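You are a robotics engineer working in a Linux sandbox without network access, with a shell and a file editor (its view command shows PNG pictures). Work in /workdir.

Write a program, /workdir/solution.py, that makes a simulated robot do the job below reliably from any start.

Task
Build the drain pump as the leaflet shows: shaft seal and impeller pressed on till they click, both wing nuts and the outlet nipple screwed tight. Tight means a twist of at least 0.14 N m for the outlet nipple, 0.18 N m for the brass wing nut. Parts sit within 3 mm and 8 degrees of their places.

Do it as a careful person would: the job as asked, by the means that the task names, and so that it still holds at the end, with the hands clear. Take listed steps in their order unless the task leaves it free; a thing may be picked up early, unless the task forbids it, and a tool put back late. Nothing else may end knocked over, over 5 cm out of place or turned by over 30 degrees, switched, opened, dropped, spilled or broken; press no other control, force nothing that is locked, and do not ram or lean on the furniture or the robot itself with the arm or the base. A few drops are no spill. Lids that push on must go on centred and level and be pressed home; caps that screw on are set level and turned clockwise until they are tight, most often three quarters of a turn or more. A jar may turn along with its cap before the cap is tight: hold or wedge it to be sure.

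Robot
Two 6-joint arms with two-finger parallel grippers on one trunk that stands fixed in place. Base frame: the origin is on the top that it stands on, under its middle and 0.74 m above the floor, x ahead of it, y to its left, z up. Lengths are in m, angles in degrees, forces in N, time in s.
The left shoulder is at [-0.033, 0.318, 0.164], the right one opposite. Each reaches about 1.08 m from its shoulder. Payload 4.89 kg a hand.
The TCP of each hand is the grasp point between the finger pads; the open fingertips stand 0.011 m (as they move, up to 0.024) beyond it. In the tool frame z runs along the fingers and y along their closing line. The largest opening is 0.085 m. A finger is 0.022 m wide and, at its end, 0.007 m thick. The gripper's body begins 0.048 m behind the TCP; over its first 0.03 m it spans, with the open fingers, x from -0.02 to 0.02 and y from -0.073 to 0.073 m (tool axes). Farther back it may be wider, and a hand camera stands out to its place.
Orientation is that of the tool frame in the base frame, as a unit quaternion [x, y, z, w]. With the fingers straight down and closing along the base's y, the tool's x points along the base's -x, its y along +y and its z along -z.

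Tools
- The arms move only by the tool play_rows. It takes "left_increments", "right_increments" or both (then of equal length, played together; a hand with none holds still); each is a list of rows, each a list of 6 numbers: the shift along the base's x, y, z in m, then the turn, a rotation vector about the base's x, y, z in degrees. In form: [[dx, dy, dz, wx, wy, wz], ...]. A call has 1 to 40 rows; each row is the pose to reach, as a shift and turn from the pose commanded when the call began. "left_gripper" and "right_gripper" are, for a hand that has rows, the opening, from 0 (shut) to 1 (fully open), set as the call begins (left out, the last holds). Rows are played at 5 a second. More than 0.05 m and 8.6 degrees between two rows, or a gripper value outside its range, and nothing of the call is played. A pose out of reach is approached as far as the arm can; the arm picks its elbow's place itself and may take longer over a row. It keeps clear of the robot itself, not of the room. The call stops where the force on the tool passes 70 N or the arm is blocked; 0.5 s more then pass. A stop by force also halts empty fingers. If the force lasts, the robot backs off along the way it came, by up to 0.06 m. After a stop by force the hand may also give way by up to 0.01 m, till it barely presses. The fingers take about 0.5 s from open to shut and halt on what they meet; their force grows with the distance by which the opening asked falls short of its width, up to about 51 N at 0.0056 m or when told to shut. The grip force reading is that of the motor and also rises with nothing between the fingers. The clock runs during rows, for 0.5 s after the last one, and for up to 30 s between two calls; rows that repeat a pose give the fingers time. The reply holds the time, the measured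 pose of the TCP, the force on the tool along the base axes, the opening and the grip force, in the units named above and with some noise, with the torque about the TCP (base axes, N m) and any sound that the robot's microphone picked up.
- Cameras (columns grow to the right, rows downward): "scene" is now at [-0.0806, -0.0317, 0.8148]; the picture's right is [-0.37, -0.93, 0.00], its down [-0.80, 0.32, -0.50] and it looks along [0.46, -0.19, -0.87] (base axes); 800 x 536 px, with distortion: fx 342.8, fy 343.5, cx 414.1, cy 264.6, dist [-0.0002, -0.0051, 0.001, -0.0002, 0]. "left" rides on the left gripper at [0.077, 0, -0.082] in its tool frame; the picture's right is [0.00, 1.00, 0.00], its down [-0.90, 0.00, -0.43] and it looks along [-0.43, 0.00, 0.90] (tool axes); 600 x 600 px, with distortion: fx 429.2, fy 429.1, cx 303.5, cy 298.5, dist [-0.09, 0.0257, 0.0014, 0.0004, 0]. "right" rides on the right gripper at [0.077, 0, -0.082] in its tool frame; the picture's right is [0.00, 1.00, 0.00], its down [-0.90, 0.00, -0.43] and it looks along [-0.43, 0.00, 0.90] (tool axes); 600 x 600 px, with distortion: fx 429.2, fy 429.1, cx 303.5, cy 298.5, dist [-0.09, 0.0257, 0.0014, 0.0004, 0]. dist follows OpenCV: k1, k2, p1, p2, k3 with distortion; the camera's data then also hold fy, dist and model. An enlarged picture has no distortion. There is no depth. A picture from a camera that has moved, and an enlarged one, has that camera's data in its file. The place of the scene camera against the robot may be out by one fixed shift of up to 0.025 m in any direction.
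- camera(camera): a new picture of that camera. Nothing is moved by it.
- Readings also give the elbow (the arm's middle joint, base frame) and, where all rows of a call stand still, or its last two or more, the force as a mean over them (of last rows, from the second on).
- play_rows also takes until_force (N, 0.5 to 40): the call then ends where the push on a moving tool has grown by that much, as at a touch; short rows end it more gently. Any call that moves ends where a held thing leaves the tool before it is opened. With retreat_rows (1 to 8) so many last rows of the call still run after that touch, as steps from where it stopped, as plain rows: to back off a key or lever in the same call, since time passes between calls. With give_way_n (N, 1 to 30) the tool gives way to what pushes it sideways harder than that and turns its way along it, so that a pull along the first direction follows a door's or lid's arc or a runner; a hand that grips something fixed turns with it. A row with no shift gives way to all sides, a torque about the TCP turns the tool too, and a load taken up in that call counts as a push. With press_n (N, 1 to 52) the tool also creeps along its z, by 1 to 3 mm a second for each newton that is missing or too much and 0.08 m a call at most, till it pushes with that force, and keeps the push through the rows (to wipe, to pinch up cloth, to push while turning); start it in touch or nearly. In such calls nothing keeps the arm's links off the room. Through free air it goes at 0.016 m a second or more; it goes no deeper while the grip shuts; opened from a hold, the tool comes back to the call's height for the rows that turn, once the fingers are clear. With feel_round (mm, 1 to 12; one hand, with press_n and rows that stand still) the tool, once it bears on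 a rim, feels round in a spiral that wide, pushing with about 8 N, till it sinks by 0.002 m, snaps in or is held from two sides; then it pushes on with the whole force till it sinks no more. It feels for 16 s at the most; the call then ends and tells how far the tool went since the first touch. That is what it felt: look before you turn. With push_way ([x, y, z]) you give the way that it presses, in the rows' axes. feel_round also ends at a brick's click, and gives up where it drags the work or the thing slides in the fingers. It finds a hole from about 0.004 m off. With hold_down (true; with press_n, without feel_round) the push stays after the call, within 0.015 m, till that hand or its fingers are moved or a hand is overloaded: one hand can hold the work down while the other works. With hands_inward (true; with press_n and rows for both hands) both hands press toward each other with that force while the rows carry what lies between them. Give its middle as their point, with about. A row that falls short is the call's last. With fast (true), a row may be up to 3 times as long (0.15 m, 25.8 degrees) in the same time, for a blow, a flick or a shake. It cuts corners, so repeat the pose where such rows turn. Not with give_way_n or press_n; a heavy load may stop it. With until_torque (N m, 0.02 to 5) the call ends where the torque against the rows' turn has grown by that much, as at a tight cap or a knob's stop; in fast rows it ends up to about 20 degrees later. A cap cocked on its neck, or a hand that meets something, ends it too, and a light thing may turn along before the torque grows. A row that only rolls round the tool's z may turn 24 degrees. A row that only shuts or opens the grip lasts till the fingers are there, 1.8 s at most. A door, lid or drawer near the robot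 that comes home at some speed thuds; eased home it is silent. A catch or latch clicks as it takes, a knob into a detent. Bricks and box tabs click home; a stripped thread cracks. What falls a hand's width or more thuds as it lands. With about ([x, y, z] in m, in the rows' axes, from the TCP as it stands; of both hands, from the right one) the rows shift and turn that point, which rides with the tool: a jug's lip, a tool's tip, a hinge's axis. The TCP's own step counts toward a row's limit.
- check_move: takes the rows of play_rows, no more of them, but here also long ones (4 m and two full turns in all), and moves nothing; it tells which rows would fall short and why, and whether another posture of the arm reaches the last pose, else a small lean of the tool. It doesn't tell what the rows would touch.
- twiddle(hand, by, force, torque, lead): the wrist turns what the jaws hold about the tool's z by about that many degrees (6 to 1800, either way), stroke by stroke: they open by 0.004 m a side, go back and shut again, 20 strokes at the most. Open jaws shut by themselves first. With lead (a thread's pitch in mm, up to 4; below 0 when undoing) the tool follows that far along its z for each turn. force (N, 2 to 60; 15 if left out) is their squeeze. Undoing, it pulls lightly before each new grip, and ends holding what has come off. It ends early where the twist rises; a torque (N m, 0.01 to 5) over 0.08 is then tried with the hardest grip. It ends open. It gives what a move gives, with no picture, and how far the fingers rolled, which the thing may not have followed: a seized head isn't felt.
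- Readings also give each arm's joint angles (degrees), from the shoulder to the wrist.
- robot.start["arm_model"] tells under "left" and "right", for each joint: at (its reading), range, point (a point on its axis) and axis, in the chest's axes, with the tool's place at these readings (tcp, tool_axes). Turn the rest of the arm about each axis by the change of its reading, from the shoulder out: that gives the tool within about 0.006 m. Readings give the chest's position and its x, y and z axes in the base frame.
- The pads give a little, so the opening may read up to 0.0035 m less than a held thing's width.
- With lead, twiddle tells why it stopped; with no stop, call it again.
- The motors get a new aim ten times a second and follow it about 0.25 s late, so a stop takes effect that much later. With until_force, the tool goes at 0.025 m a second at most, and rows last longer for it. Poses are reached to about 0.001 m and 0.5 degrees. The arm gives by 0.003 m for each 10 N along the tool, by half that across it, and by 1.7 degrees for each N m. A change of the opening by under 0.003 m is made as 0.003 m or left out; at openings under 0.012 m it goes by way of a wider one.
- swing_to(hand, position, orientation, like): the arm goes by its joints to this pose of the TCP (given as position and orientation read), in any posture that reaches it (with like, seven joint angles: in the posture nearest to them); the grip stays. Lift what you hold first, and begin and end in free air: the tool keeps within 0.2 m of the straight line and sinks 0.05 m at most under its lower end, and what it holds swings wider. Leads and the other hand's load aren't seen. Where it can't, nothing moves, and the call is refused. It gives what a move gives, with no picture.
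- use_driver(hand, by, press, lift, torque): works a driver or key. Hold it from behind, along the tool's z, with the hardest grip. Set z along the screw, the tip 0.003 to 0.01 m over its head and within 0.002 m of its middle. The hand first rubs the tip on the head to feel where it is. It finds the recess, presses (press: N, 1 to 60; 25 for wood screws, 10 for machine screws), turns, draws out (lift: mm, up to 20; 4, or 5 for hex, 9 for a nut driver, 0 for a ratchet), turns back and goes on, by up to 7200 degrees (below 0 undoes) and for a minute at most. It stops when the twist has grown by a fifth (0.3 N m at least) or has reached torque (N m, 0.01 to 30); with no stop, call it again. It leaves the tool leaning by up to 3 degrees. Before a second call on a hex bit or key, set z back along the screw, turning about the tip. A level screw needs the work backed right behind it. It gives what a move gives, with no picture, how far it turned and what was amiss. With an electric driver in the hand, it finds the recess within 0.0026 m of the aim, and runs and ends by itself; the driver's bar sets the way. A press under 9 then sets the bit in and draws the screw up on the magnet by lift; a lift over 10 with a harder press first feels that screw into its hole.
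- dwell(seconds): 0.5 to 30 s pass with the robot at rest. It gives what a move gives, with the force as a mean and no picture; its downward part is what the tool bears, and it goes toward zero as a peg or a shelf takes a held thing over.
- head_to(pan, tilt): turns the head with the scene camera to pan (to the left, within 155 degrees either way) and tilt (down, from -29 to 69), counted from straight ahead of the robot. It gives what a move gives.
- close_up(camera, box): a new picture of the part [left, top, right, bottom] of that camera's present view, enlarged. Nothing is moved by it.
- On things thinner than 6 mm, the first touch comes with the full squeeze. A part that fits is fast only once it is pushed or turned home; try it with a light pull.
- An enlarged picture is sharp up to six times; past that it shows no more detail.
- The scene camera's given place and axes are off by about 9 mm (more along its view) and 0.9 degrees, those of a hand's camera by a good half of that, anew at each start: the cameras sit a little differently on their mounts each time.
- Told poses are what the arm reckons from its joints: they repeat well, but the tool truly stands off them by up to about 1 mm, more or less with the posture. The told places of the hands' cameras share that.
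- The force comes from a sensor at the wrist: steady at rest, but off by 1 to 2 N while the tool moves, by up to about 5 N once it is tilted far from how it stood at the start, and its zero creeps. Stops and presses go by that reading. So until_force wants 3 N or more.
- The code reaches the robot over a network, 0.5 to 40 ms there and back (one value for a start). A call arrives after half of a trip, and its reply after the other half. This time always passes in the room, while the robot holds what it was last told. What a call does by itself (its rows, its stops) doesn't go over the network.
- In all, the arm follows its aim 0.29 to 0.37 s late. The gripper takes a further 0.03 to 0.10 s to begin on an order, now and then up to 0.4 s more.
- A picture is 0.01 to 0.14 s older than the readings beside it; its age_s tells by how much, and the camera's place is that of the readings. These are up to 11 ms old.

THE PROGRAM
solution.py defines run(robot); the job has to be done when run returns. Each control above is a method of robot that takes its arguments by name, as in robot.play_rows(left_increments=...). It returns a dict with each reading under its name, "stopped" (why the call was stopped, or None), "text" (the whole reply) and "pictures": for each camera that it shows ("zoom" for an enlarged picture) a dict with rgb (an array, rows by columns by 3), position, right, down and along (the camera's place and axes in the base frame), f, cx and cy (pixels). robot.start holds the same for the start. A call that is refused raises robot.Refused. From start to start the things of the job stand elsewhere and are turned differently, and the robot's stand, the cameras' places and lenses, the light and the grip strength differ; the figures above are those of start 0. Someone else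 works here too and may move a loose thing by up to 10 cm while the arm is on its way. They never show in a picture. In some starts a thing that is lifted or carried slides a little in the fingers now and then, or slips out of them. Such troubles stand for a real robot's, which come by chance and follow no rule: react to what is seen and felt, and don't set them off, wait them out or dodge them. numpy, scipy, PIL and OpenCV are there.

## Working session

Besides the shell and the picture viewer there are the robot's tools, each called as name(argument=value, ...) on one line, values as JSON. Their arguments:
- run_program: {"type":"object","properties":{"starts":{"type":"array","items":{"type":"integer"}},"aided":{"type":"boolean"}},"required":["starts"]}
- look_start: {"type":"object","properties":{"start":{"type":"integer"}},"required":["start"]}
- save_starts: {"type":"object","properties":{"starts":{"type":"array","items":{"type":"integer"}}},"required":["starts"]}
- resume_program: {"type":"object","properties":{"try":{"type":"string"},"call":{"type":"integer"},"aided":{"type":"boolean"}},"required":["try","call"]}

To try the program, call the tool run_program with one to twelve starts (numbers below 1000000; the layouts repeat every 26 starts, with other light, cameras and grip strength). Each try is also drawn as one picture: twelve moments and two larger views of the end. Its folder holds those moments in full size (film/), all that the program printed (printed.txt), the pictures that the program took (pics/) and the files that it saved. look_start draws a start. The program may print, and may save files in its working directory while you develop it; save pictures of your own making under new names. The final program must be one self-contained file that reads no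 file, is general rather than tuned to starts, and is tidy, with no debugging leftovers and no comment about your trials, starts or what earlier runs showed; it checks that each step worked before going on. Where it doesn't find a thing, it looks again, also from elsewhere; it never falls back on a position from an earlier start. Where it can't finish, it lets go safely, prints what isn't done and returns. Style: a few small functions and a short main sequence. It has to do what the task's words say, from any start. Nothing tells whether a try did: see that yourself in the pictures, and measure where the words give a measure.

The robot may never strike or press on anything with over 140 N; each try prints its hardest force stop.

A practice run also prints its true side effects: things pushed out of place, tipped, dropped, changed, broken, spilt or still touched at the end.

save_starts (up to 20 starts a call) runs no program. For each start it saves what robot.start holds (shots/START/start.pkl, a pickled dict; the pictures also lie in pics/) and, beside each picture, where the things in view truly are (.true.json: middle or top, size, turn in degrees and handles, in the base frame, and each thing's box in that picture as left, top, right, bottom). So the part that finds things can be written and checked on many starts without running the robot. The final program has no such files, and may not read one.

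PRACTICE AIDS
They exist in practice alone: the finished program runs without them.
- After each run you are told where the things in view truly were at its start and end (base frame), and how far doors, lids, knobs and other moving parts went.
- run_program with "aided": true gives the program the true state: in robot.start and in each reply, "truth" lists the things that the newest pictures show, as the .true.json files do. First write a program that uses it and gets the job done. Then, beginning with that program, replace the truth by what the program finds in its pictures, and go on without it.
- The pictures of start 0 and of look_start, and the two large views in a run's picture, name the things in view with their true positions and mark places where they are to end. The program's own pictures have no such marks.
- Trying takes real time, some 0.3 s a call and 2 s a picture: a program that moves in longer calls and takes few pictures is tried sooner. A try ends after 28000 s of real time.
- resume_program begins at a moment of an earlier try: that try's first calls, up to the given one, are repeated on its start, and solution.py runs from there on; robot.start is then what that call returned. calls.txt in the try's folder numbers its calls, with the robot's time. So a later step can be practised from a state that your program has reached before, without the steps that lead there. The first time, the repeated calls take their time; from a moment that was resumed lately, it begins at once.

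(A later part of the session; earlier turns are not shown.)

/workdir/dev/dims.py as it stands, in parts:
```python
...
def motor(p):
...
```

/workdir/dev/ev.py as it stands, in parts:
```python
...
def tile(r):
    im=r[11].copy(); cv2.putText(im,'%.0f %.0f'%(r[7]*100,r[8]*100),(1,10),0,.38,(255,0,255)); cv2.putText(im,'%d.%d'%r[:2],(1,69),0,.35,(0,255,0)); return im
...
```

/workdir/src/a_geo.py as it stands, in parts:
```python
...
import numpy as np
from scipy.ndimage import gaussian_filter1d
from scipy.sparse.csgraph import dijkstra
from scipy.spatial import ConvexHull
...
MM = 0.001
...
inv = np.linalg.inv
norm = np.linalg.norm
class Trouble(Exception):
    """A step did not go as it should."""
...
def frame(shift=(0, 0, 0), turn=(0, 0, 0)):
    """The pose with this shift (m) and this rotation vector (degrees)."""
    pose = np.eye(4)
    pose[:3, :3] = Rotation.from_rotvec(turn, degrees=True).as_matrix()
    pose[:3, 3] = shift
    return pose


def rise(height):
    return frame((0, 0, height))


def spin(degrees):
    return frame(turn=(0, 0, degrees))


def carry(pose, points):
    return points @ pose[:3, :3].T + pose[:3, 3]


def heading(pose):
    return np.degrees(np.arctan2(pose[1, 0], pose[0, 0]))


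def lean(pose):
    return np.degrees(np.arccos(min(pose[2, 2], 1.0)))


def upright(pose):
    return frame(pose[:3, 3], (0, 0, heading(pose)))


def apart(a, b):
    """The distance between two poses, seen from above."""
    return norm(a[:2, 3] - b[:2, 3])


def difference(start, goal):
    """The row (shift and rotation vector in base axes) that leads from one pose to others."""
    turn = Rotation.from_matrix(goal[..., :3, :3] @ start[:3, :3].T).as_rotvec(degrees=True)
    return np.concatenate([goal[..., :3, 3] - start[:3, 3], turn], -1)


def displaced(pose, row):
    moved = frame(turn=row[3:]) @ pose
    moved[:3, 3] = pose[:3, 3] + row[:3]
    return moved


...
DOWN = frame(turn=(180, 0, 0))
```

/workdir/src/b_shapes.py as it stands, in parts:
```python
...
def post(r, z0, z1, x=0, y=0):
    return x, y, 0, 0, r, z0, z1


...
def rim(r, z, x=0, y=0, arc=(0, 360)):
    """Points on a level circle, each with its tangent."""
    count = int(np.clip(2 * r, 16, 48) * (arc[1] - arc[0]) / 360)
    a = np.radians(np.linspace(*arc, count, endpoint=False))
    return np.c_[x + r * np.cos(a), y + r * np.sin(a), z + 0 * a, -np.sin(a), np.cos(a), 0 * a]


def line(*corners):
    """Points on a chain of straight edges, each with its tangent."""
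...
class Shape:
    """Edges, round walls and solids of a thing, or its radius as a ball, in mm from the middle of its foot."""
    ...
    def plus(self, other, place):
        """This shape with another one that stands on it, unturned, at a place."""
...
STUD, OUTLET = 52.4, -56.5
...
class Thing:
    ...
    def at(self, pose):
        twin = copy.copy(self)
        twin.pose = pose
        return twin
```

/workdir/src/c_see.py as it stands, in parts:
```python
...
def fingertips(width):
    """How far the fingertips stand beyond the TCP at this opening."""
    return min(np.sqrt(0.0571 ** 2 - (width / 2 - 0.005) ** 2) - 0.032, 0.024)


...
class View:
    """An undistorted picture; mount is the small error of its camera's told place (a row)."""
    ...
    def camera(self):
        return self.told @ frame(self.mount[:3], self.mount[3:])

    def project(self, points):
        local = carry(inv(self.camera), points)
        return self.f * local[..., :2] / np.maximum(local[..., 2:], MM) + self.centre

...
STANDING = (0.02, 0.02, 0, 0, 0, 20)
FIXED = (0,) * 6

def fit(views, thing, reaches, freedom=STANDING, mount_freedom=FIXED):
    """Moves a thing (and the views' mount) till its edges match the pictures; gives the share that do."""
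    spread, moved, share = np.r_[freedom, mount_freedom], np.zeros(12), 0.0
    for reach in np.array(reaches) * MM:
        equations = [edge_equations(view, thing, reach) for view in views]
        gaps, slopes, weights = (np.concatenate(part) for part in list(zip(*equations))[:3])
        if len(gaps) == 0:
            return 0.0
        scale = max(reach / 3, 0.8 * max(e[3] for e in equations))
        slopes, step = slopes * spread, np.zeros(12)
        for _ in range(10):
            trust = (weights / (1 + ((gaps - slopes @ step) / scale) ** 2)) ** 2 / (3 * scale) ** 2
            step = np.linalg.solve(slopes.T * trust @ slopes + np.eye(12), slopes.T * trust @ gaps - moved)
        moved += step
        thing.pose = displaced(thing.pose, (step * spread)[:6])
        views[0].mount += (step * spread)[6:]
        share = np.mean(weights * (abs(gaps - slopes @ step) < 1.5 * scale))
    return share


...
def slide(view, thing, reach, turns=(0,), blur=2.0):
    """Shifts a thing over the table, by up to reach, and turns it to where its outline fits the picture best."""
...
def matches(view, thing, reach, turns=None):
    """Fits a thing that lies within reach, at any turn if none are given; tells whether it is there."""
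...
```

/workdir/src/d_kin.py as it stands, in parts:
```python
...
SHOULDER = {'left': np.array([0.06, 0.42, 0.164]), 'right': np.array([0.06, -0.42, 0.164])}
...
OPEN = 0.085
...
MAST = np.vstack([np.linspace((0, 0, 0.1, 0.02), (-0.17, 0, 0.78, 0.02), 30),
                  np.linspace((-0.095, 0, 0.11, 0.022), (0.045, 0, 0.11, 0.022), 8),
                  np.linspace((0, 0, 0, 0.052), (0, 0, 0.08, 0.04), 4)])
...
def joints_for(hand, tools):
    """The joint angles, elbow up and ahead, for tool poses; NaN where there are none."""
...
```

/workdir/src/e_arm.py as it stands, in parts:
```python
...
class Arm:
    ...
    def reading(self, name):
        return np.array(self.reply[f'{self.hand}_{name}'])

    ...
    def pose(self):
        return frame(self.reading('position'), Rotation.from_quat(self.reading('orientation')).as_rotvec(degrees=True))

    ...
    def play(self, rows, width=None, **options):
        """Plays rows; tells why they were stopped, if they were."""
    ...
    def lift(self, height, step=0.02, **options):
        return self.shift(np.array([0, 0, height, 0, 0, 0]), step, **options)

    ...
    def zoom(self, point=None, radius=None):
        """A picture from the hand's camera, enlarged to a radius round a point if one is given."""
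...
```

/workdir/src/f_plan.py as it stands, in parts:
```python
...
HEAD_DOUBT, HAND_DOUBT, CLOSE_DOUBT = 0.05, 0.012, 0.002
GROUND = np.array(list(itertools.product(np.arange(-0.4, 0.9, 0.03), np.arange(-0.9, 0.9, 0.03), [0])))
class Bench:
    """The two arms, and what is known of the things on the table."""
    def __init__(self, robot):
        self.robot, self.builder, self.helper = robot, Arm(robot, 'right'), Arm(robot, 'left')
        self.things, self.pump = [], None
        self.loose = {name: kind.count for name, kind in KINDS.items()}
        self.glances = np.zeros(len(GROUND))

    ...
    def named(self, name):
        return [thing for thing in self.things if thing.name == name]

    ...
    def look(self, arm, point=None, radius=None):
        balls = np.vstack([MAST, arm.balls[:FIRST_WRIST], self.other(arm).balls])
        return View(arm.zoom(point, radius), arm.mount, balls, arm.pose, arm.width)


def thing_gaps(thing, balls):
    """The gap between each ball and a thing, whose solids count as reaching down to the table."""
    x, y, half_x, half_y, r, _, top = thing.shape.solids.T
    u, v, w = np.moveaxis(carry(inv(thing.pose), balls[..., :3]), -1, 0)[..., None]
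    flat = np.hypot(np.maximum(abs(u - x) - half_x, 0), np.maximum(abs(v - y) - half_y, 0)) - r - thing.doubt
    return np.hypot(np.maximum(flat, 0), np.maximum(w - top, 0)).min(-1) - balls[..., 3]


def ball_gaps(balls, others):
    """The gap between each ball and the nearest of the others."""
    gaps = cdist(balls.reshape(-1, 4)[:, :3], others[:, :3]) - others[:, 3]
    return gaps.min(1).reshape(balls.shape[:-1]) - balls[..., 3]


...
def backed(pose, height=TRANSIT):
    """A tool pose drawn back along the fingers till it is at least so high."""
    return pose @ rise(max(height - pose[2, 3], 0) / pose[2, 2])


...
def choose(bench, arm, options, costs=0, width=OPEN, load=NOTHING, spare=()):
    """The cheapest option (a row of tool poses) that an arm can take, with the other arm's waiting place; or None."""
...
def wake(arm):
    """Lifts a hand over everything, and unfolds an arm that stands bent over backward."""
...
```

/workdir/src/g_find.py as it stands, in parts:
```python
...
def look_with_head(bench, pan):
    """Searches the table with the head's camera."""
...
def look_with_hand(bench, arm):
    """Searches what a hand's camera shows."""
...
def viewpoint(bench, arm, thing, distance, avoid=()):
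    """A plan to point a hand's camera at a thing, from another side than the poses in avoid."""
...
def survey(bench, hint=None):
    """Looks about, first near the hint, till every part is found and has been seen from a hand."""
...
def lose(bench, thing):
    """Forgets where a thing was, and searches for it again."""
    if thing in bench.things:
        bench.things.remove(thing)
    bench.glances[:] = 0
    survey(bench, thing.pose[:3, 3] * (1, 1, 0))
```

```bash
cd /workdir && python3 - <<'E'
import re
p='src/c_see.py'; s=open(p).read()
s=s.replace('''def fit(views, thing, reaches, freedom=STANDING, mount_freedom=FIXED):
    """Moves a thing (and the views' mount) till its edges match the pictures; gives the share that do."""
    spread, moved, share = np.r_[freedom, mount_freedom], np.zeros(12), 0.0
''','''def fit(views, thing, reaches, freedom=STANDING, mount_freedom=FIXED, axes=np.eye(3)):
    """Moves a thing (and the views' mount) till its edges match the pictures; gives the share that do.

    freedom is how far it is likely to be off, in shifts and turns along the axes."""
    spread = block_diag(axes * freedom[:3], axes * freedom[3:], np.diag(mount_freedom))
    moved, share = np.zeros(12), 0.0
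''').replace("slopes, step = slopes * spread, np.zeros(12)","slopes, step = slopes @ spread, np.zeros(12)").replace("(step * spread)","(spread @ step)")
open(p,'w').write(s)
p='src/a_geo.py'; s=open(p).read()
s=s.replace("from scipy.ndimage import gaussian_filter1d\n","from scipy.linalg import block_diag\nfrom scipy.ndimage import gaussian_filter1d\nfrom scipy.optimize import least_squares\n")
open(p,'w').write(s)
p='src/f_plan.py'; s=open(p).read()
s=s.replace("self.things, self.pump = [], None","self.things, self.pump, self.ground = [], None, None")
s=s.replace('''        return View(arm.zoom(point, radius), arm.mount, balls, arm.pose, arm.width)
''','''        return View(arm.zoom(point, radius), arm.mount, balls, arm.pose, arm.width)

    def supposing(self, thing, moved):
        """The bench as it would be with a thing moved."""
        future = copy.copy(self)
        future.things = [other for other in self.things if other is not thing] + [moved]
        return future
''')
open(p,'w').write(s)
E
cat > src/h_hand.py <<'E'


# ---------------------------------------------------------------- measuring from close by

FINE = (2, 1.5, 1, 0.7, 0.5, 0.4)


def track(views, thing, reach, turns=(0,), freedom=STANDING):
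    """Measures a thing that lies within reach of its supposed place; tells whether it is there."""
    trial, view = thing.at(thing.pose), views[-1]
    slide(view, trial, reach, turns, blur=max(round(MM * view.f / norm(thing.middle - view.camera[:3, 3])), 1.5))
    found = fit(views, trial, FINE, freedom) > 0.42
    if found:
        thing.pose, thing.doubt = trial.pose, CLOSE_DOUBT
    return found


def align(views, thing):
    """Finds the views' mount, and the place of the thing that they show; gives the share of edges that then match."""
    points, start, seen = thing.shape.edges[::8, :3], thing.pose, []
    for view in views:
        trial = thing.at(start)
        matches(view, trial, 0.03, (-4, 0, 4))
        seen.append(view.project(carry(trial.pose, points)))

    def misses(x):
        views[0].mount[:], thing.pose = x[:6] * (MM, MM, MM, 0.1, 0.1, 0.1), displaced(start, np.r_[x[6:8] * MM, 0, 0, 0, x[8]])
        return np.r_[np.ravel([view.project(carry(thing.pose, points)) for view in views] - np.array(seen)) / 20, x[:6] / 6]

    misses(least_squares(misses, np.zeros(9)).x)
    return fit(views, thing, (4, 3, 2, 1.5, 1, 1, 0.7, 0.5, 0.5), STANDING, (0.01, 0.01, 0.01, 1, 1, 1))


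def viewpoints(bench, arm, thing):
    """Plans, one at a time, to see a thing from four sides."""
    poses = []
    for distance in (0.26, 0.2, 0.26, 0.2):
        plan = viewpoint(bench, arm, thing, distance, poses) or viewpoint(bench, arm, thing, 0.32, poses)
        if plan:
            poses.append(plan.poses[-1])
            yield plan


def calibrate(bench, arm):
    """Finds how a hand's camera sits on its mount, by looking at one thing from several sides."""
    for thing in (thing for name in ('motor', 'housing', 'board', 'impeller', 'nipple') for thing in bench.named(name)):
        if len(list(viewpoints(bench, arm, thing))) < 3:
            continue
        views, trial = [], thing.at(thing.pose)
        for plan in viewpoints(bench, arm, thing):
            go(bench, plan, plan.poses[-1], OPEN)
            views.append(bench.look(arm, thing.middle, thing.shape.radius + 0.025))
        arm.calibrated = len(views) > 2 and align(views, trial) > 0.55
        if arm.calibrated:
            thing.pose, thing.doubt = trial.pose, CLOSE_DOUBT
            return
        arm.mount[:] = 0
    raise Trouble(f'the {arm.hand} camera could not be set right')


def holds_on(bench, arm):
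    """Measures how the held thing sits in the fingers; tells whether it is still there."""
    thing, axes = arm.held, arm.pose[:3, :3]
    views = [bench.look(arm, thing.middle, thing.shape.radius + 0.008)]
    for drop, reaches in ((0, FINE), (3, (3,) + FINE), (7, (3,) + FINE)):
        trial = thing.at(rise(-drop * MM) @ thing.pose)
        if fit(views, trial, reaches, (0.0015, 0.0007, 0.003, 2, 5, 4), axes=axes) > 0.5:
            if lean(trial.pose) < 1.5:
                trial.pose = upright(trial.pose)
                fit(views, trial, FINE[-3:], (0.001, 0.001, 0.001, 0, 0, 2))
            thing.pose, arm.hold = trial.pose, inv(arm.pose) @ trial.pose
            return True
    return False


# ---------------------------------------------------------------- picking up and setting down

class Grip(NamedTuple):
    """In mm: the fingertips' height over the foot, the width between the pads, the opening on the way in,
    how much less than the width is asked, and how far the TCP is from the axis. turns: where the pads may lie."""
    tips: float
    width: float
    opening: float
    squeeze: float = 99
    aside: float = 0
    turns: range = range(0, 360, 15)


GRIPS = {'motor': Grip(66.5, 46.7, 68, turns=range(0, 360, 180)), 'seal': Grip(4, 20, 34, squeeze=1.5),
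         'impeller': Grip(1, 41.6, 56, turns=range(30, 360, 60)), 'ring': Grip(0.6, 6.7, 22, aside=25.5),
         'housing': Grip(36, 30.1, 46), 'nut': Grip(2, 14.4, 28, turns=range(0, 360, 180)),
         'ball': Grip(3, 16, 30, squeeze=1.5), 'nipple': Grip(18, 17.8, 32)}
UPRIGHT, TILTS = (0,), (0, 12, -12, 24, -24, 35, -35)


def grasp(name, turn=0, tilt=0):
    """The tool's pose on a part; tilted, it leans about the closing line with its lower corner kept at height."""
    grip = GRIPS[name]
    return (spin(turn) @ frame((0, grip.aside * MM, (grip.tips + 6 * abs(np.sin(np.radians(tilt)))) * MM)) @ DOWN
            @ frame(turn=(0, tilt, 0)) @ frame((5 * MM * np.sign(tilt), 0, -fingertips(grip.width * MM))))


def grasp_plan(bench, arm, thing, tilts, roughly=False):
    """A plan to grasp a thing; roughly, the small things round it are left out till they are seen from close by."""
    grip = GRIPS[thing.name]
    grasps = np.array([grasp(thing.name, turn, tilt) for turn in grip.turns for tilt in tilts])
    costs = np.tile(np.abs(tilts), len(grip.turns)) / 20
    if thing.name == 'housing' and bench.pump and arm is bench.builder:
        costs += np.nan_to_num(abs(joints_for(arm.hand, bench.pump.pose @ rise(0.08) @ grasps)[:, 5]) / 200, nan=9)
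    foot = np.r_[thing.pose[:3, 3], 0]
    spare = [other for other in bench.things if other is thing or other.name == 'board' and thing_gaps(other, foot) < 0.012
             or roughly and other.doubt > CLOSE_DOUBT and other.name != 'leaflet']
    return choose(bench, arm, [[backed(pose), pose] for pose in thing.pose @ grasps], costs, grip.opening * MM, spare=spare)


def look_over(bench, plan, thing):
    """Hovers over a thing and measures it and its neighbours; gives the view of it."""
    arm, period = plan.arm, thing.kind.period
    go(bench, plan, plan.poses[-1] @ rise(-0.09), GRIPS[thing.name].opening * MM)
    wide = bench.look(arm)
    for other in bench.things:
        if other.doubt > CLOSE_DOUBT and other.name not in ('leaflet', thing.name) and apart(other.pose, thing.pose) < 0.15:
            track([wide], other, 0.015, (-5, 0, 5))
    view = bench.look(arm, thing.middle, thing.shape.radius + 0.025)
    if not track([view], thing, 0.022, range(-10, 11, 5) if period else (0,)):
        lose(bench, thing)
        raise Trouble(f'the {thing.name} was not where it had been seen')
    return view


def take(bench, plan, thing, tilts):
    """Picks a thing up after a look from above and one from just over it."""
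    arm, grip = plan.arm, GRIPS[thing.name]
    views = [look_over(bench, plan, thing)]
    plan = grasp_plan(bench, arm, thing, tilts)
    if not plan:
        raise Trouble(f'there is no room for the fingers round the {thing.name}')
    on_thing = inv(thing.pose) @ plan.poses[-1]
    over = (thing.shape.solids[:, 6].max() + (9 - grip.tips) * MM) / -on_thing[2, 2]
    go(bench, plan, plan.poses[-1] @ rise(-over), grip.opening * MM)
    views.append(bench.look(arm, thing.middle, thing.shape.radius + 0.01))
    raised = any(thing_gaps(board, np.r_[thing.pose[:3, 3], 0]) < 0.01 for board in bench.named('board'))
    if not track(views, thing, 0.004, freedom=(0.02, 0.02, 0.01 * (raised and thing.name != 'ring'), 0, 0, 20)):
        raise Trouble(f'the {thing.name} was not under the hand')
    goal = thing.pose @ on_thing
    if arm.line(goal @ rise(-3 * MM), 0.005, until_force=8) or arm.line(goal):
        raise Trouble(f'the fingers met something at the {thing.name}')
    arm.grip((grip.width - grip.squeeze) * MM)
    if abs(arm.width - grip.width * MM) > 3 * MM:
        arm.grip(grip.opening * MM)
        raise Trouble(f'the fingers missed the {thing.name}')
    bench.things.remove(thing)
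    bench.loose[thing.name] -= 1
    arm.held, arm.hold = thing, inv(on_thing)
    arm.line(arm.pose @ rise(-0.05), 0.01)
    if not holds_on(bench, arm):
        raise Trouble(f'the {thing.name} slipped from the fingers')


def release(arm):
    """Opens the fingers and draws them back; gives the thing that they held."""
    thing, arm.held = arm.held, None
    arm.grip(GRIPS[thing.name].opening * MM)
    arm.line(arm.pose @ rise(-0.05), 0.012)
    return thing


def lower(arm, height, force=5):
    """Lowers the held thing till it bears on something, to 3 mm under a height at most."""
    return arm.lift(height - 3 * MM - arm.held.pose[2, 3], 0.0025, until_force=force)


def free_spots(bench, thing):
    """Poses on the table where a thing has room, first those that are roomy, near and handy for the builder."""
    others = [other for other in bench.things if other is not thing]
    turns = (0, 45, -45, 90) if thing.name == 'motor' else (0,)
    spots = np.array([frame(place) @ spin(heading(thing.pose) + turn) for place in bench.ground for turn in turns])
    edges = np.vstack([np.zeros(3), thing.shape.edges[::6, :3]]) * (1, 1, 0)
    balls = np.pad(edges @ spots[:, :3, :3].transpose(0, 2, 1) + spots[:, None, :3, 3], ((0, 0), (0, 0), (0, 1)))
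    robot = np.vstack([MAST * (1, 1, 0, 1.5), bench.builder.balls[:1], bench.helper.balls[:1]])
    room = np.min([ball_gaps(balls, robot) - 0.02] + [thing_gaps(other, balls) - 0.03 * (other is bench.pump)
                                                    for other in others], axis=(0, 2))
    reach = norm(spots[:, :2, 3] - SHOULDER['right'][:2], axis=1)
    costs = (60 * np.maximum(abs(reach - 0.47) - 0.14, 0) + 40 * np.maximum(0.06 - room, 0)
             + 2 * norm(spots[:, :3, 3] - thing.pose[:3, 3], axis=1) + np.tile(np.abs(turns), len(bench.ground)) / 200)
    return spots[room > 0.008][np.argsort(costs[room > 0.008])]


def landings(bench, arm, thing, hold):
    """Plans to set a thing down on the free spots that an arm reaches, the best first."""
    turns = np.array([spin(turn) for turn in range(0, 360, 180 if thing.name == 'motor' else 30)]) @ inv(hold)
    for spot in free_spots(bench, thing):
        if np.isfinite(joints_for(arm.hand, spot @ turns)).any():
            plan = choose(bench.supposing(thing), arm, [[backed(pose), pose] for pose in spot @ turns], 0,
                          GRIPS[thing.name].opening * MM, thing.at(hold).balls)
            if plan:
                yield plan


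def suits(bench, thing):
    """Whether the builder can work on a thing where it stands: grasp a part upright, turn its hand over the motor."""
    if thing.name != 'motor':
        return grasp_plan(bench, bench.builder, thing, UPRIGHT, roughly=True) is not None
    places = [thing.pose @ frame((x * MM, y * MM, 0.125)) for x, y in ((0, 0), (-STUD, 0), (STUD, 0), (0, OUTLET))]
    poses = np.array([place @ spin(turn) @ DOWN for place in places for turn in range(0, 360, 30)])
    rolls = joints_for('right', poses)[:, 5]
    return (norm(thing.pose[:2, 3] - SHOULDER['right'][:2]) > 0.305 and np.isnan(rolls).sum() <= len(places)
            and choose(bench, bench.builder, [poses[np.isfinite(rolls)]], 0, 0.04, spare=[thing]) is not None)


def landing(bench, arm, thing, hold):
    """The best plan to set a thing down, and whether the builder can then work on it."""
    first = None
    for plan in itertools.islice(landings(bench, arm, thing, hold), 12):
        moved, first = thing.at(plan.poses[-1] @ hold), first or plan
        if suits(bench.supposing(thing, moved), moved):
            return plan, True
    return first, False


def set_down(bench, arm):
    """Sets what a hand holds on a free spot of the table."""
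    plan, _ = landing(bench, arm, arm.held, arm.hold)
    if not plan:
        raise Trouble(f'there is no free spot for the {arm.held.name}')
    spot = upright(plan.poses[-1] @ arm.hold)
    go(bench, plan, rise(0.025) @ plan.poses[-1])
    if not holds_on(bench, arm):
        raise Trouble(f'the {arm.held.name} slipped from the fingers')
    arm.line(rise(0.008) @ spot @ inv(arm.hold))
    lower(arm, 0)
    thing = release(arm)
    thing.pose = upright(frame((0, 0, -thing.pose[2, 3])) @ thing.pose)
    bench.things.append(thing)
    bench.loose[thing.name] += 1


def relocate(bench, thing):
    """Carries a thing to where the builder can work on it, or else nearer to there."""
    tilts, choices = TILTS[:3] if thing.name == 'motor' else TILTS, []
    for arm in (bench.builder, bench.helper):
        plan = grasp_plan(bench, arm, thing, tilts, roughly=True)
        end, good = landing(bench, arm, thing, inv(plan.poses[-1]) @ thing.pose) if plan else (None, False)
        if end:
            choices.append((not good, plan.cost + (arm is bench.helper), len(choices), plan))
    if not choices:
        raise Trouble(f'neither hand can move the {thing.name}')
    plan = min(choices)[-1]
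    if not plan.arm.calibrated:
        return calibrate(bench, plan.arm)
    take(bench, plan, thing, tilts)
    set_down(bench, plan.arm)


def make_handy(bench, name):
    """Gives a thing of this name, standing where the builder can work on it."""
    for _ in range(6):
        survey(bench)
        things = sorted(bench.named(name), key=lambda thing: apart(thing.pose, bench.builder.pose))
        handy = next((thing for thing in things if suits(bench, thing)), None)
        if not handy:
            relocate(bench, things[0])
        elif bench.builder.calibrated:
            return handy
        else:
            calibrate(bench, bench.builder)
    raise Trouble(f'the {name} could not be brought within reach')


def fetch(bench, name):
    """Gets a part upright into the builder's hand."""
    if bench.builder.held is None:
        part = make_handy(bench, name)
        take(bench, grasp_plan(bench, bench.builder, part, UPRIGHT, roughly=True), part, UPRIGHT)
E
cat > src/i_build.py <<'E'


# ---------------------------------------------------------------- putting parts on the pump

SEAL_SEAT, IMPELLER_SEAT, RING_SEAT, HOUSING_SEAT = (0, 0, 71), (0, 0, 83), (0, 0, 65.5), (0, 0, 71.2)
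NUT_SEATS, BALL_SEAT, NIPPLE_SEAT = ((-STUD, 0, 102.4), (STUD, 0, 102.4)), (0, OUTLET, 96), (0, OUTLET, 103)
SHAFT_TOP, STUD_TOP, OUTLET_TOP = 93.7, 111, 113.2
ANY_TURN = range(0, 360, 10)


def on_pump(bench, seat, height=None):
    """The pose of a seat (mm in the motor's frame), or of the place at another height over it."""
    return bench.pump.pose @ frame(np.array([*seat[:2], seat[2] if height is None else height]) * MM)


def sees_pump(bench, seat, reach):
    """Measures the pump from the builder's hand, most closely round a seat; tells whether it is there."""
    arm, pump = bench.builder, bench.pump
    views = [bench.look(arm, on_pump(bench, seat)[:3, 3], 0.045), bench.look(arm)]
    for view in views:
        view.screens = [arm.held] if arm.held else []
    return track(views, pump, reach, (-6, -3, 0, 3, 6))


def hover(bench, seat, hold, turns, roll=None, width=None):
    """Goes high over a seat, with the wrist near a roll if one is given, and finds the pump; gives the turn taken."""
    arm = bench.builder
    for _ in range(3):
        high = on_pump(bench, seat, bench.pump.shape.solids[:, 6].max() / MM + 15)
        poses = np.array([high @ spin(turn) @ inv(hold) for turn in turns])
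        costs = 0 if roll is None else abs(joints_for(arm.hand, poses)[:, 5] - roll) / 10
        plan = choose(bench, arm, [[backed(pose), pose] for pose in poses], costs, width or arm.width, arm.load, [bench.pump])
        if not plan:
            raise Trouble('the hand cannot get over the pump')
        go(bench, plan, plan.poses[-1], width)
        if arm.held and not holds_on(bench, arm):
            raise Trouble(f'the {arm.held.name} slipped from the fingers')
        if sees_pump(bench, seat, 0.015):
            return heading(inv(high) @ plan.poses[-1] @ hold)
        lose(bench, bench.pump)
        bench.pump = bench.named('motor')[0]
    raise Trouble('the pump could not be measured')


def line_up(bench, seat, entry, turns=ANY_TURN, roll=None):
    """Brings the held part level over its seat, just above the height at which it first touches."""
    arm = bench.builder
    turn = spin(hover(bench, seat, arm.hold, turns, roll))
    arm.line(on_pump(bench, seat, entry + 8) @ turn @ inv(arm.hold))
    if not (holds_on(bench, arm) and sees_pump(bench, seat, 0.002)):
        raise Trouble(f'the {arm.held.name} could not be lined up')
    arm.line(on_pump(bench, seat, entry + 2.5) @ turn @ inv(arm.hold))


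def sink(arm, height, force=5):
    """Lowers the held part to rest at a height (mm), feeling round for the hole if it stands on the rim."""
    lower(arm, height * MM, force)
    if arm.held.pose[2, 3] > (height + 6) * MM:
        arm.play(np.zeros((4, 6)), press_n=8, feel_round=3)
        arm.lift(3 * MM)
        lower(arm, height * MM, force)
    if arm.held.pose[2, 3] > (height + 2.5) * MM:
        raise Trouble(f'the {arm.held.name} does not go down to its seat')


def add(bench, part, seat):
    """Makes a part a piece of the pump; one whose turn is not fixed counts as a plain post."""
    pump, kind, shape = bench.pump, part.kind, part.shape
    if kind.period in (60, 180):
        shape = Shape(solids=[post(shape.radius / MM, 0, shape.solids[:, 6].max() / MM)])
    pump.shape = pump.shape.plus(shape, np.array(seat) * MM)
    pump.kind = pump.kind._replace(shape=pump.shape)
    if part.name in ('impeller', 'housing'):
        skin, *circles = ((radius, height + seat[2]) for radius, height in (kind.skin, *kind.circles))
        pump.kind = pump.kind._replace(circles=circles, skin=skin, tint=kind.tint)


def sits(bench, part, seat):
    """Whether a part that was let go is seen on its seat."""
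    part.pose = on_pump(bench, seat)
    view = bench.look(bench.builder, part.middle, part.shape.radius + 0.01)
    view.screens = [bench.pump]
    share = fit([view], part, FINE, (0.001, 0.001, 0.002, 3, 3, 0))
    return share > 0.5 and norm(difference(on_pump(bench, seat), part.pose)[:3]) < 2.5 * MM and lean(part.pose) < 4


def stand_motor(bench):
    bench.pump = make_handy(bench, 'motor')


def lay_on_shaft(bench, name, seat):
    fetch(bench, name)
    bench.builder.clicks = 0
    line_up(bench, seat, SHAFT_TOP)
    sink(bench.builder, seat[2] + 1)
    add(bench, release(bench.builder), seat)


def press_home(bench, seat, height):
    """Presses on a part of this height (mm) on the shaft, with the fingers astride the shaft, till it clicks."""
    arm, width = bench.builder, 0.009
    tips = inv(rise(fingertips(width)) @ DOWN)
    turn = spin(hover(bench, seat, tips, ANY_TURN, width=width))
    arm.line(on_pump(bench, seat, max(seat[2] + height, SHAFT_TOP) + 6) @ turn @ inv(tips))
    arm.lift((seat[2] + height - 3) * MM - (arm.pose @ tips)[2, 3], 0.0025, until_force=5)
    for force in (25, 38, 52):
        arm.play(np.zeros((8, 6)), press_n=force)
        if arm.clicks:
            break
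    arm.lift(0.04)
    if not arm.clicks:
        raise Trouble('there was no click')


def lay_ring(bench):
    """Lets the ring down over the impeller, held by its wall with the fingers away from the studs."""
    arm = bench.builder
    fetch(bench, 'ring')
    level = heading(inv(arm.hold) @ DOWN)
    line_up(bench, RING_SEAT, 95, (-level, 180 - level))
    ring = release(arm)
    if not sits(bench, ring, RING_SEAT):
        raise Trouble('the ring does not lie round the boss')
    add(bench, ring, RING_SEAT)


def lay_housing(bench):
    fetch(bench, 'housing')
    line_up(bench, HOUSING_SEAT, STUD_TOP, (0,))
    sink(bench.builder, HOUSING_SEAT[2], force=10)
    add(bench, release(bench.builder), HOUSING_SEAT)


def lay_ball(bench):
    arm = bench.builder
    fetch(bench, 'ball')
    line_up(bench, BALL_SEAT, OUTLET_TOP)
    lower(arm, (OUTLET_TOP - GRIPS['ball'].tips) * MM, force=4)
    ball = release(arm)
    if not sits(bench, ball, BALL_SEAT):
        raise Trouble('the ball does not lie in the outlet')
    add(bench, ball, BALL_SEAT)


# ---------------------------------------------------------------- screwing

class Thread(NamedTuple):
    """Heights and pitch in mm; twist (N m): what it is tightened to; stiffness: how fast that may grow (N m a degree)."""
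    entry: float
    start: float
    pitch: float
    twist: float
    stiffness: float
    opening: float


THREADS = {'nut': Thread(STUD_TOP, 108.5, 1, 0.27, 0.006, 0.04), 'nipple': Thread(OUTLET_TOP + 1, 114, 4, 0.22, 0.03, 0.032)}
FIRST_STROKE, LEAN_ON = 310, 4 * MM


def turning(degrees, step, depth=0.0):
    """Rows that turn the tool clockwise by so much, at a depth under where it stands."""
    angles = np.linspace(0, degrees, int(np.ceil(abs(degrees) / step)) + 1)[1:]
    return np.c_[np.zeros((len(angles), 2)), 0 * angles - depth, np.zeros((len(angles), 2)), -angles]


def upward_force(arm):
    arm.play(np.zeros((3, 6)))
    return arm.reading('wrist_force')[2]


def start_thread(bench, name, seat):
    """Sets a part on its thread and turns it till a light pull shows that it has caught."""
    arm, thread = bench.builder, THREADS[name]
    fetch(bench, name)
    line_up(bench, seat, thread.entry, roll=-160)
    free = upward_force(arm)
    sink(arm, thread.start)
    rows = turning(FIRST_STROKE, 8.2, 2 * MM)
    rows[:, 2] += rows[:, 5] / 360 * (thread.pitch + 0.7) * MM
    arm.play(np.vstack([(0, 0, -2 * MM, 0, 0, 0), rows]), about=(arm.held.pose - arm.pose)[:3, 3].tolist())
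    arm.lift(4.5 * MM)
    if upward_force(arm) > free - 3:
        raise Trouble(f'the {name} did not catch its thread')
    arm.lift(-2 * MM)
    part = release(arm)
    part.turned = FIRST_STROKE
    bench.screws[seat] = part
    add(bench, part, seat)


def get_round(bench, seat):
    """Puts the open fingers round the part on a thread, with room for the wrist to turn."""
    arm, part = bench.builder, bench.screws[seat]
    thread, on_part = THREADS[part.name], grasp(part.name)
    now = heading(inv(bench.pump.pose) @ part.pose)
    turn = hover(bench, seat, inv(on_part), [now + turn for turn in GRIPS[part.name].turns], -110, thread.opening)
    part.pose = on_pump(bench, seat, part.pose[2, 3] / MM) @ spin(turn)
    if not track([bench.look(arm, part.middle, 0.03)], part, 0.001, range(-12, 13, 4), (0.0003, 0.0003, 0.002, 0, 0, 10)):
        raise Trouble(f'the {part.name} is not on its thread')
    goal = on_pump(bench, seat, part.pose[2, 3] / MM) @ spin(heading(inv(bench.pump.pose) @ part.pose)) @ on_part
    if arm.line(rise(3 * MM) @ goal, 0.005, until_force=8) or arm.line(goal):
        raise Trouble(f'the fingers met something at the {part.name}')
    return part


def run_down(bench, seat, degrees):
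    """Spins a part down its thread by half turns, till it has turned so far in all or begins to resist."""
    arm = bench.builder
    part = get_round(bench, seat)
    thread = THREADS[part.name]
    while True:
        by, before = min(degrees - part.turned, 180), arm.pose
        end = (0, 0, -thread.pitch * MM * by / 360, 0, 0, -by)
        rows = np.vstack([np.zeros((3, 6)), (0, 0, -LEAN_ON, 0, 0, 0), turning(by, 22.5, LEAN_ON), end, end])
        stopped = arm.play(rows, 0, until_torque=0.2)
        part.turned += (heading(before) - heading(arm.pose) + 90) % 360 - 90
        part.pose = arm.pose @ inv(grasp(part.name))
        if stopped or part.turned > degrees - 10:
            break
        arm.play(np.vstack([np.zeros((3, 6)), turning(-180, 22.5)]), thread.opening)
    arm.grip(thread.opening)
    arm.lift(0.05)


def tighten(bench, seat, most):
    """Turns a part on, by so many degrees at most, leaning on it so that the pump stays; tells whether it is tight."""
    arm = bench.builder
    part = get_round(bench, seat)
    thread, turned, twist = THREADS[part.name], 0, 0.05
    upward_force(arm)
    free = arm.reading('ft_torque')[2]
    arm.grip(0)
    arm.lift(-LEAN_ON - MM)
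    while twist < thread.twist and turned < most:
        step = np.clip((thread.twist - twist) / thread.stiffness, 4, 30) if turned else 6
        rows = turning(step, 10)
        arm.play(np.vstack([rows, rows[-1], rows[-1], rows[-1]]))
        turned, twist = turned + step, arm.reading('ft_torque')[2] - free
    arm.play([(0, 0, LEAN_ON + MM, 0, 0, 1)] * 2)
    part.pose = arm.pose @ inv(grasp(part.name))
    arm.grip(thread.opening)
    arm.lift(0.05)
    return twist >= thread.twist


def tighten_nuts(bench):
    """Tightens the nuts by turns, so that the housing stays level, till both are tight."""
    tight = []
    for seat in NUT_SEATS[::-1] * 8:
        tight.append(tighten(bench, seat, 120))
        if tight[-2:] == [True, True]:
            return
    raise Trouble('the wing nuts do not get tight')


def tighten_nipple(bench):
    if not any(tighten(bench, NIPPLE_SEAT, 200) for _ in range(4)):
        raise Trouble('the nipple does not get tight')


# ---------------------------------------------------------------- the job

def get_ready(bench):
    """Lifts the hands, finds all the parts, and notes the area of the table that they and the robot stand on."""
    for arm in (bench.builder, bench.helper):
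        wake(arm)
    for pan in (-20, 150):
        look_with_head(bench, pan)
    for arm in (bench.builder, bench.helper):
        look_with_hand(bench, arm)
    survey(bench)
    feet = [thing.balls[thing.balls[:, 2] < 0.02, :2] for thing in bench.things]
    sides = ConvexHull(np.vstack(feet + [place[:2] for place in SHOULDER.values()])).equations
    bench.ground = GROUND[(GROUND[:, :2] @ sides[:, :2].T + sides[:, 2] < -0.02).all(1)]


def recover(bench):
    """Frees the hands after a step that failed: what they still hold is set down, what they lost is searched for."""
    for arm in (bench.builder, bench.helper):
        arm.line(backed(arm.pose), 0.012)
        if arm.held and holds_on(bench, arm):
            set_down(bench, arm)
        elif arm.held:
            thing = release(arm)
            bench.loose[thing.name] += 1
            lose(bench, thing)


def attempt(bench, step, *details):
    """Does a step, trying again where it goes wrong."""
    for tries_left in reversed(range(5)):
        try:
            recover(bench)
            return step(bench, *details)
        except Trouble:
            if not tries_left:
                raise


STEPS = (('find the parts', get_ready),
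         ('stand the motor ready', stand_motor),
         ('put the seal on', lay_on_shaft, 'seal', SEAL_SEAT),
         ('press the seal home', press_home, SEAL_SEAT, 12),
         ('put the impeller on', lay_on_shaft, 'impeller', IMPELLER_SEAT),
         ('press the impeller home', press_home, IMPELLER_SEAT, 13),
         ('lay the ring round the boss', lay_ring),
         ('put the housing on', lay_housing),
         ('start the first wing nut', start_thread, 'nut', NUT_SEATS[0]),
         ('run the first wing nut down', run_down, NUT_SEATS[0], 1870),
         ('start the second wing nut', start_thread, 'nut', NUT_SEATS[1]),
         ('run the second wing nut down', run_down, NUT_SEATS[1], 1870),
         ('tighten the wing nuts', tighten_nuts),
         ('put the ball in', lay_ball),
         ('start the nipple', start_thread, 'nipple', NIPPLE_SEAT),
         ('run the nipple down', run_down, NIPPLE_SEAT, 800),
         ('tighten the nipple', tighten_nipple))


def run(robot):
    bench, steps = Bench(robot), list(STEPS)
    try:
        while steps:
            attempt(bench, *steps[0][1:])
            steps.pop(0)
    except (Trouble, robot.Refused) as trouble:
        print(f'Gave up: {trouble}. Not done: {"; ".join(step[0] for step in steps)}.')
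    recover(bench)
E
python3 - <<'E'
p='/workdir/src/f_plan.py'; s=open(p).read()
s=s.replace("self.things, self.pump, self.ground = [], None, None","self.things, self.pump, self.screws, self.ground = [], None, {}, None")
s=s.replace('''    def supposing(self, thing, moved):
        """The bench as it would be with a thing moved."""
        future = copy.copy(self)
        future.things = [other for other in self.things if other is not thing] + [moved]
''','''    def supposing(self, thing, *moved):
        """The bench as it would be with a thing taken away, or moved."""
        future = copy.copy(self)
        future.things = [other for other in self.things if other is not thing] + list(moved)
''')
open(p,'w').write(s)
E
```

```text
(no output)
```

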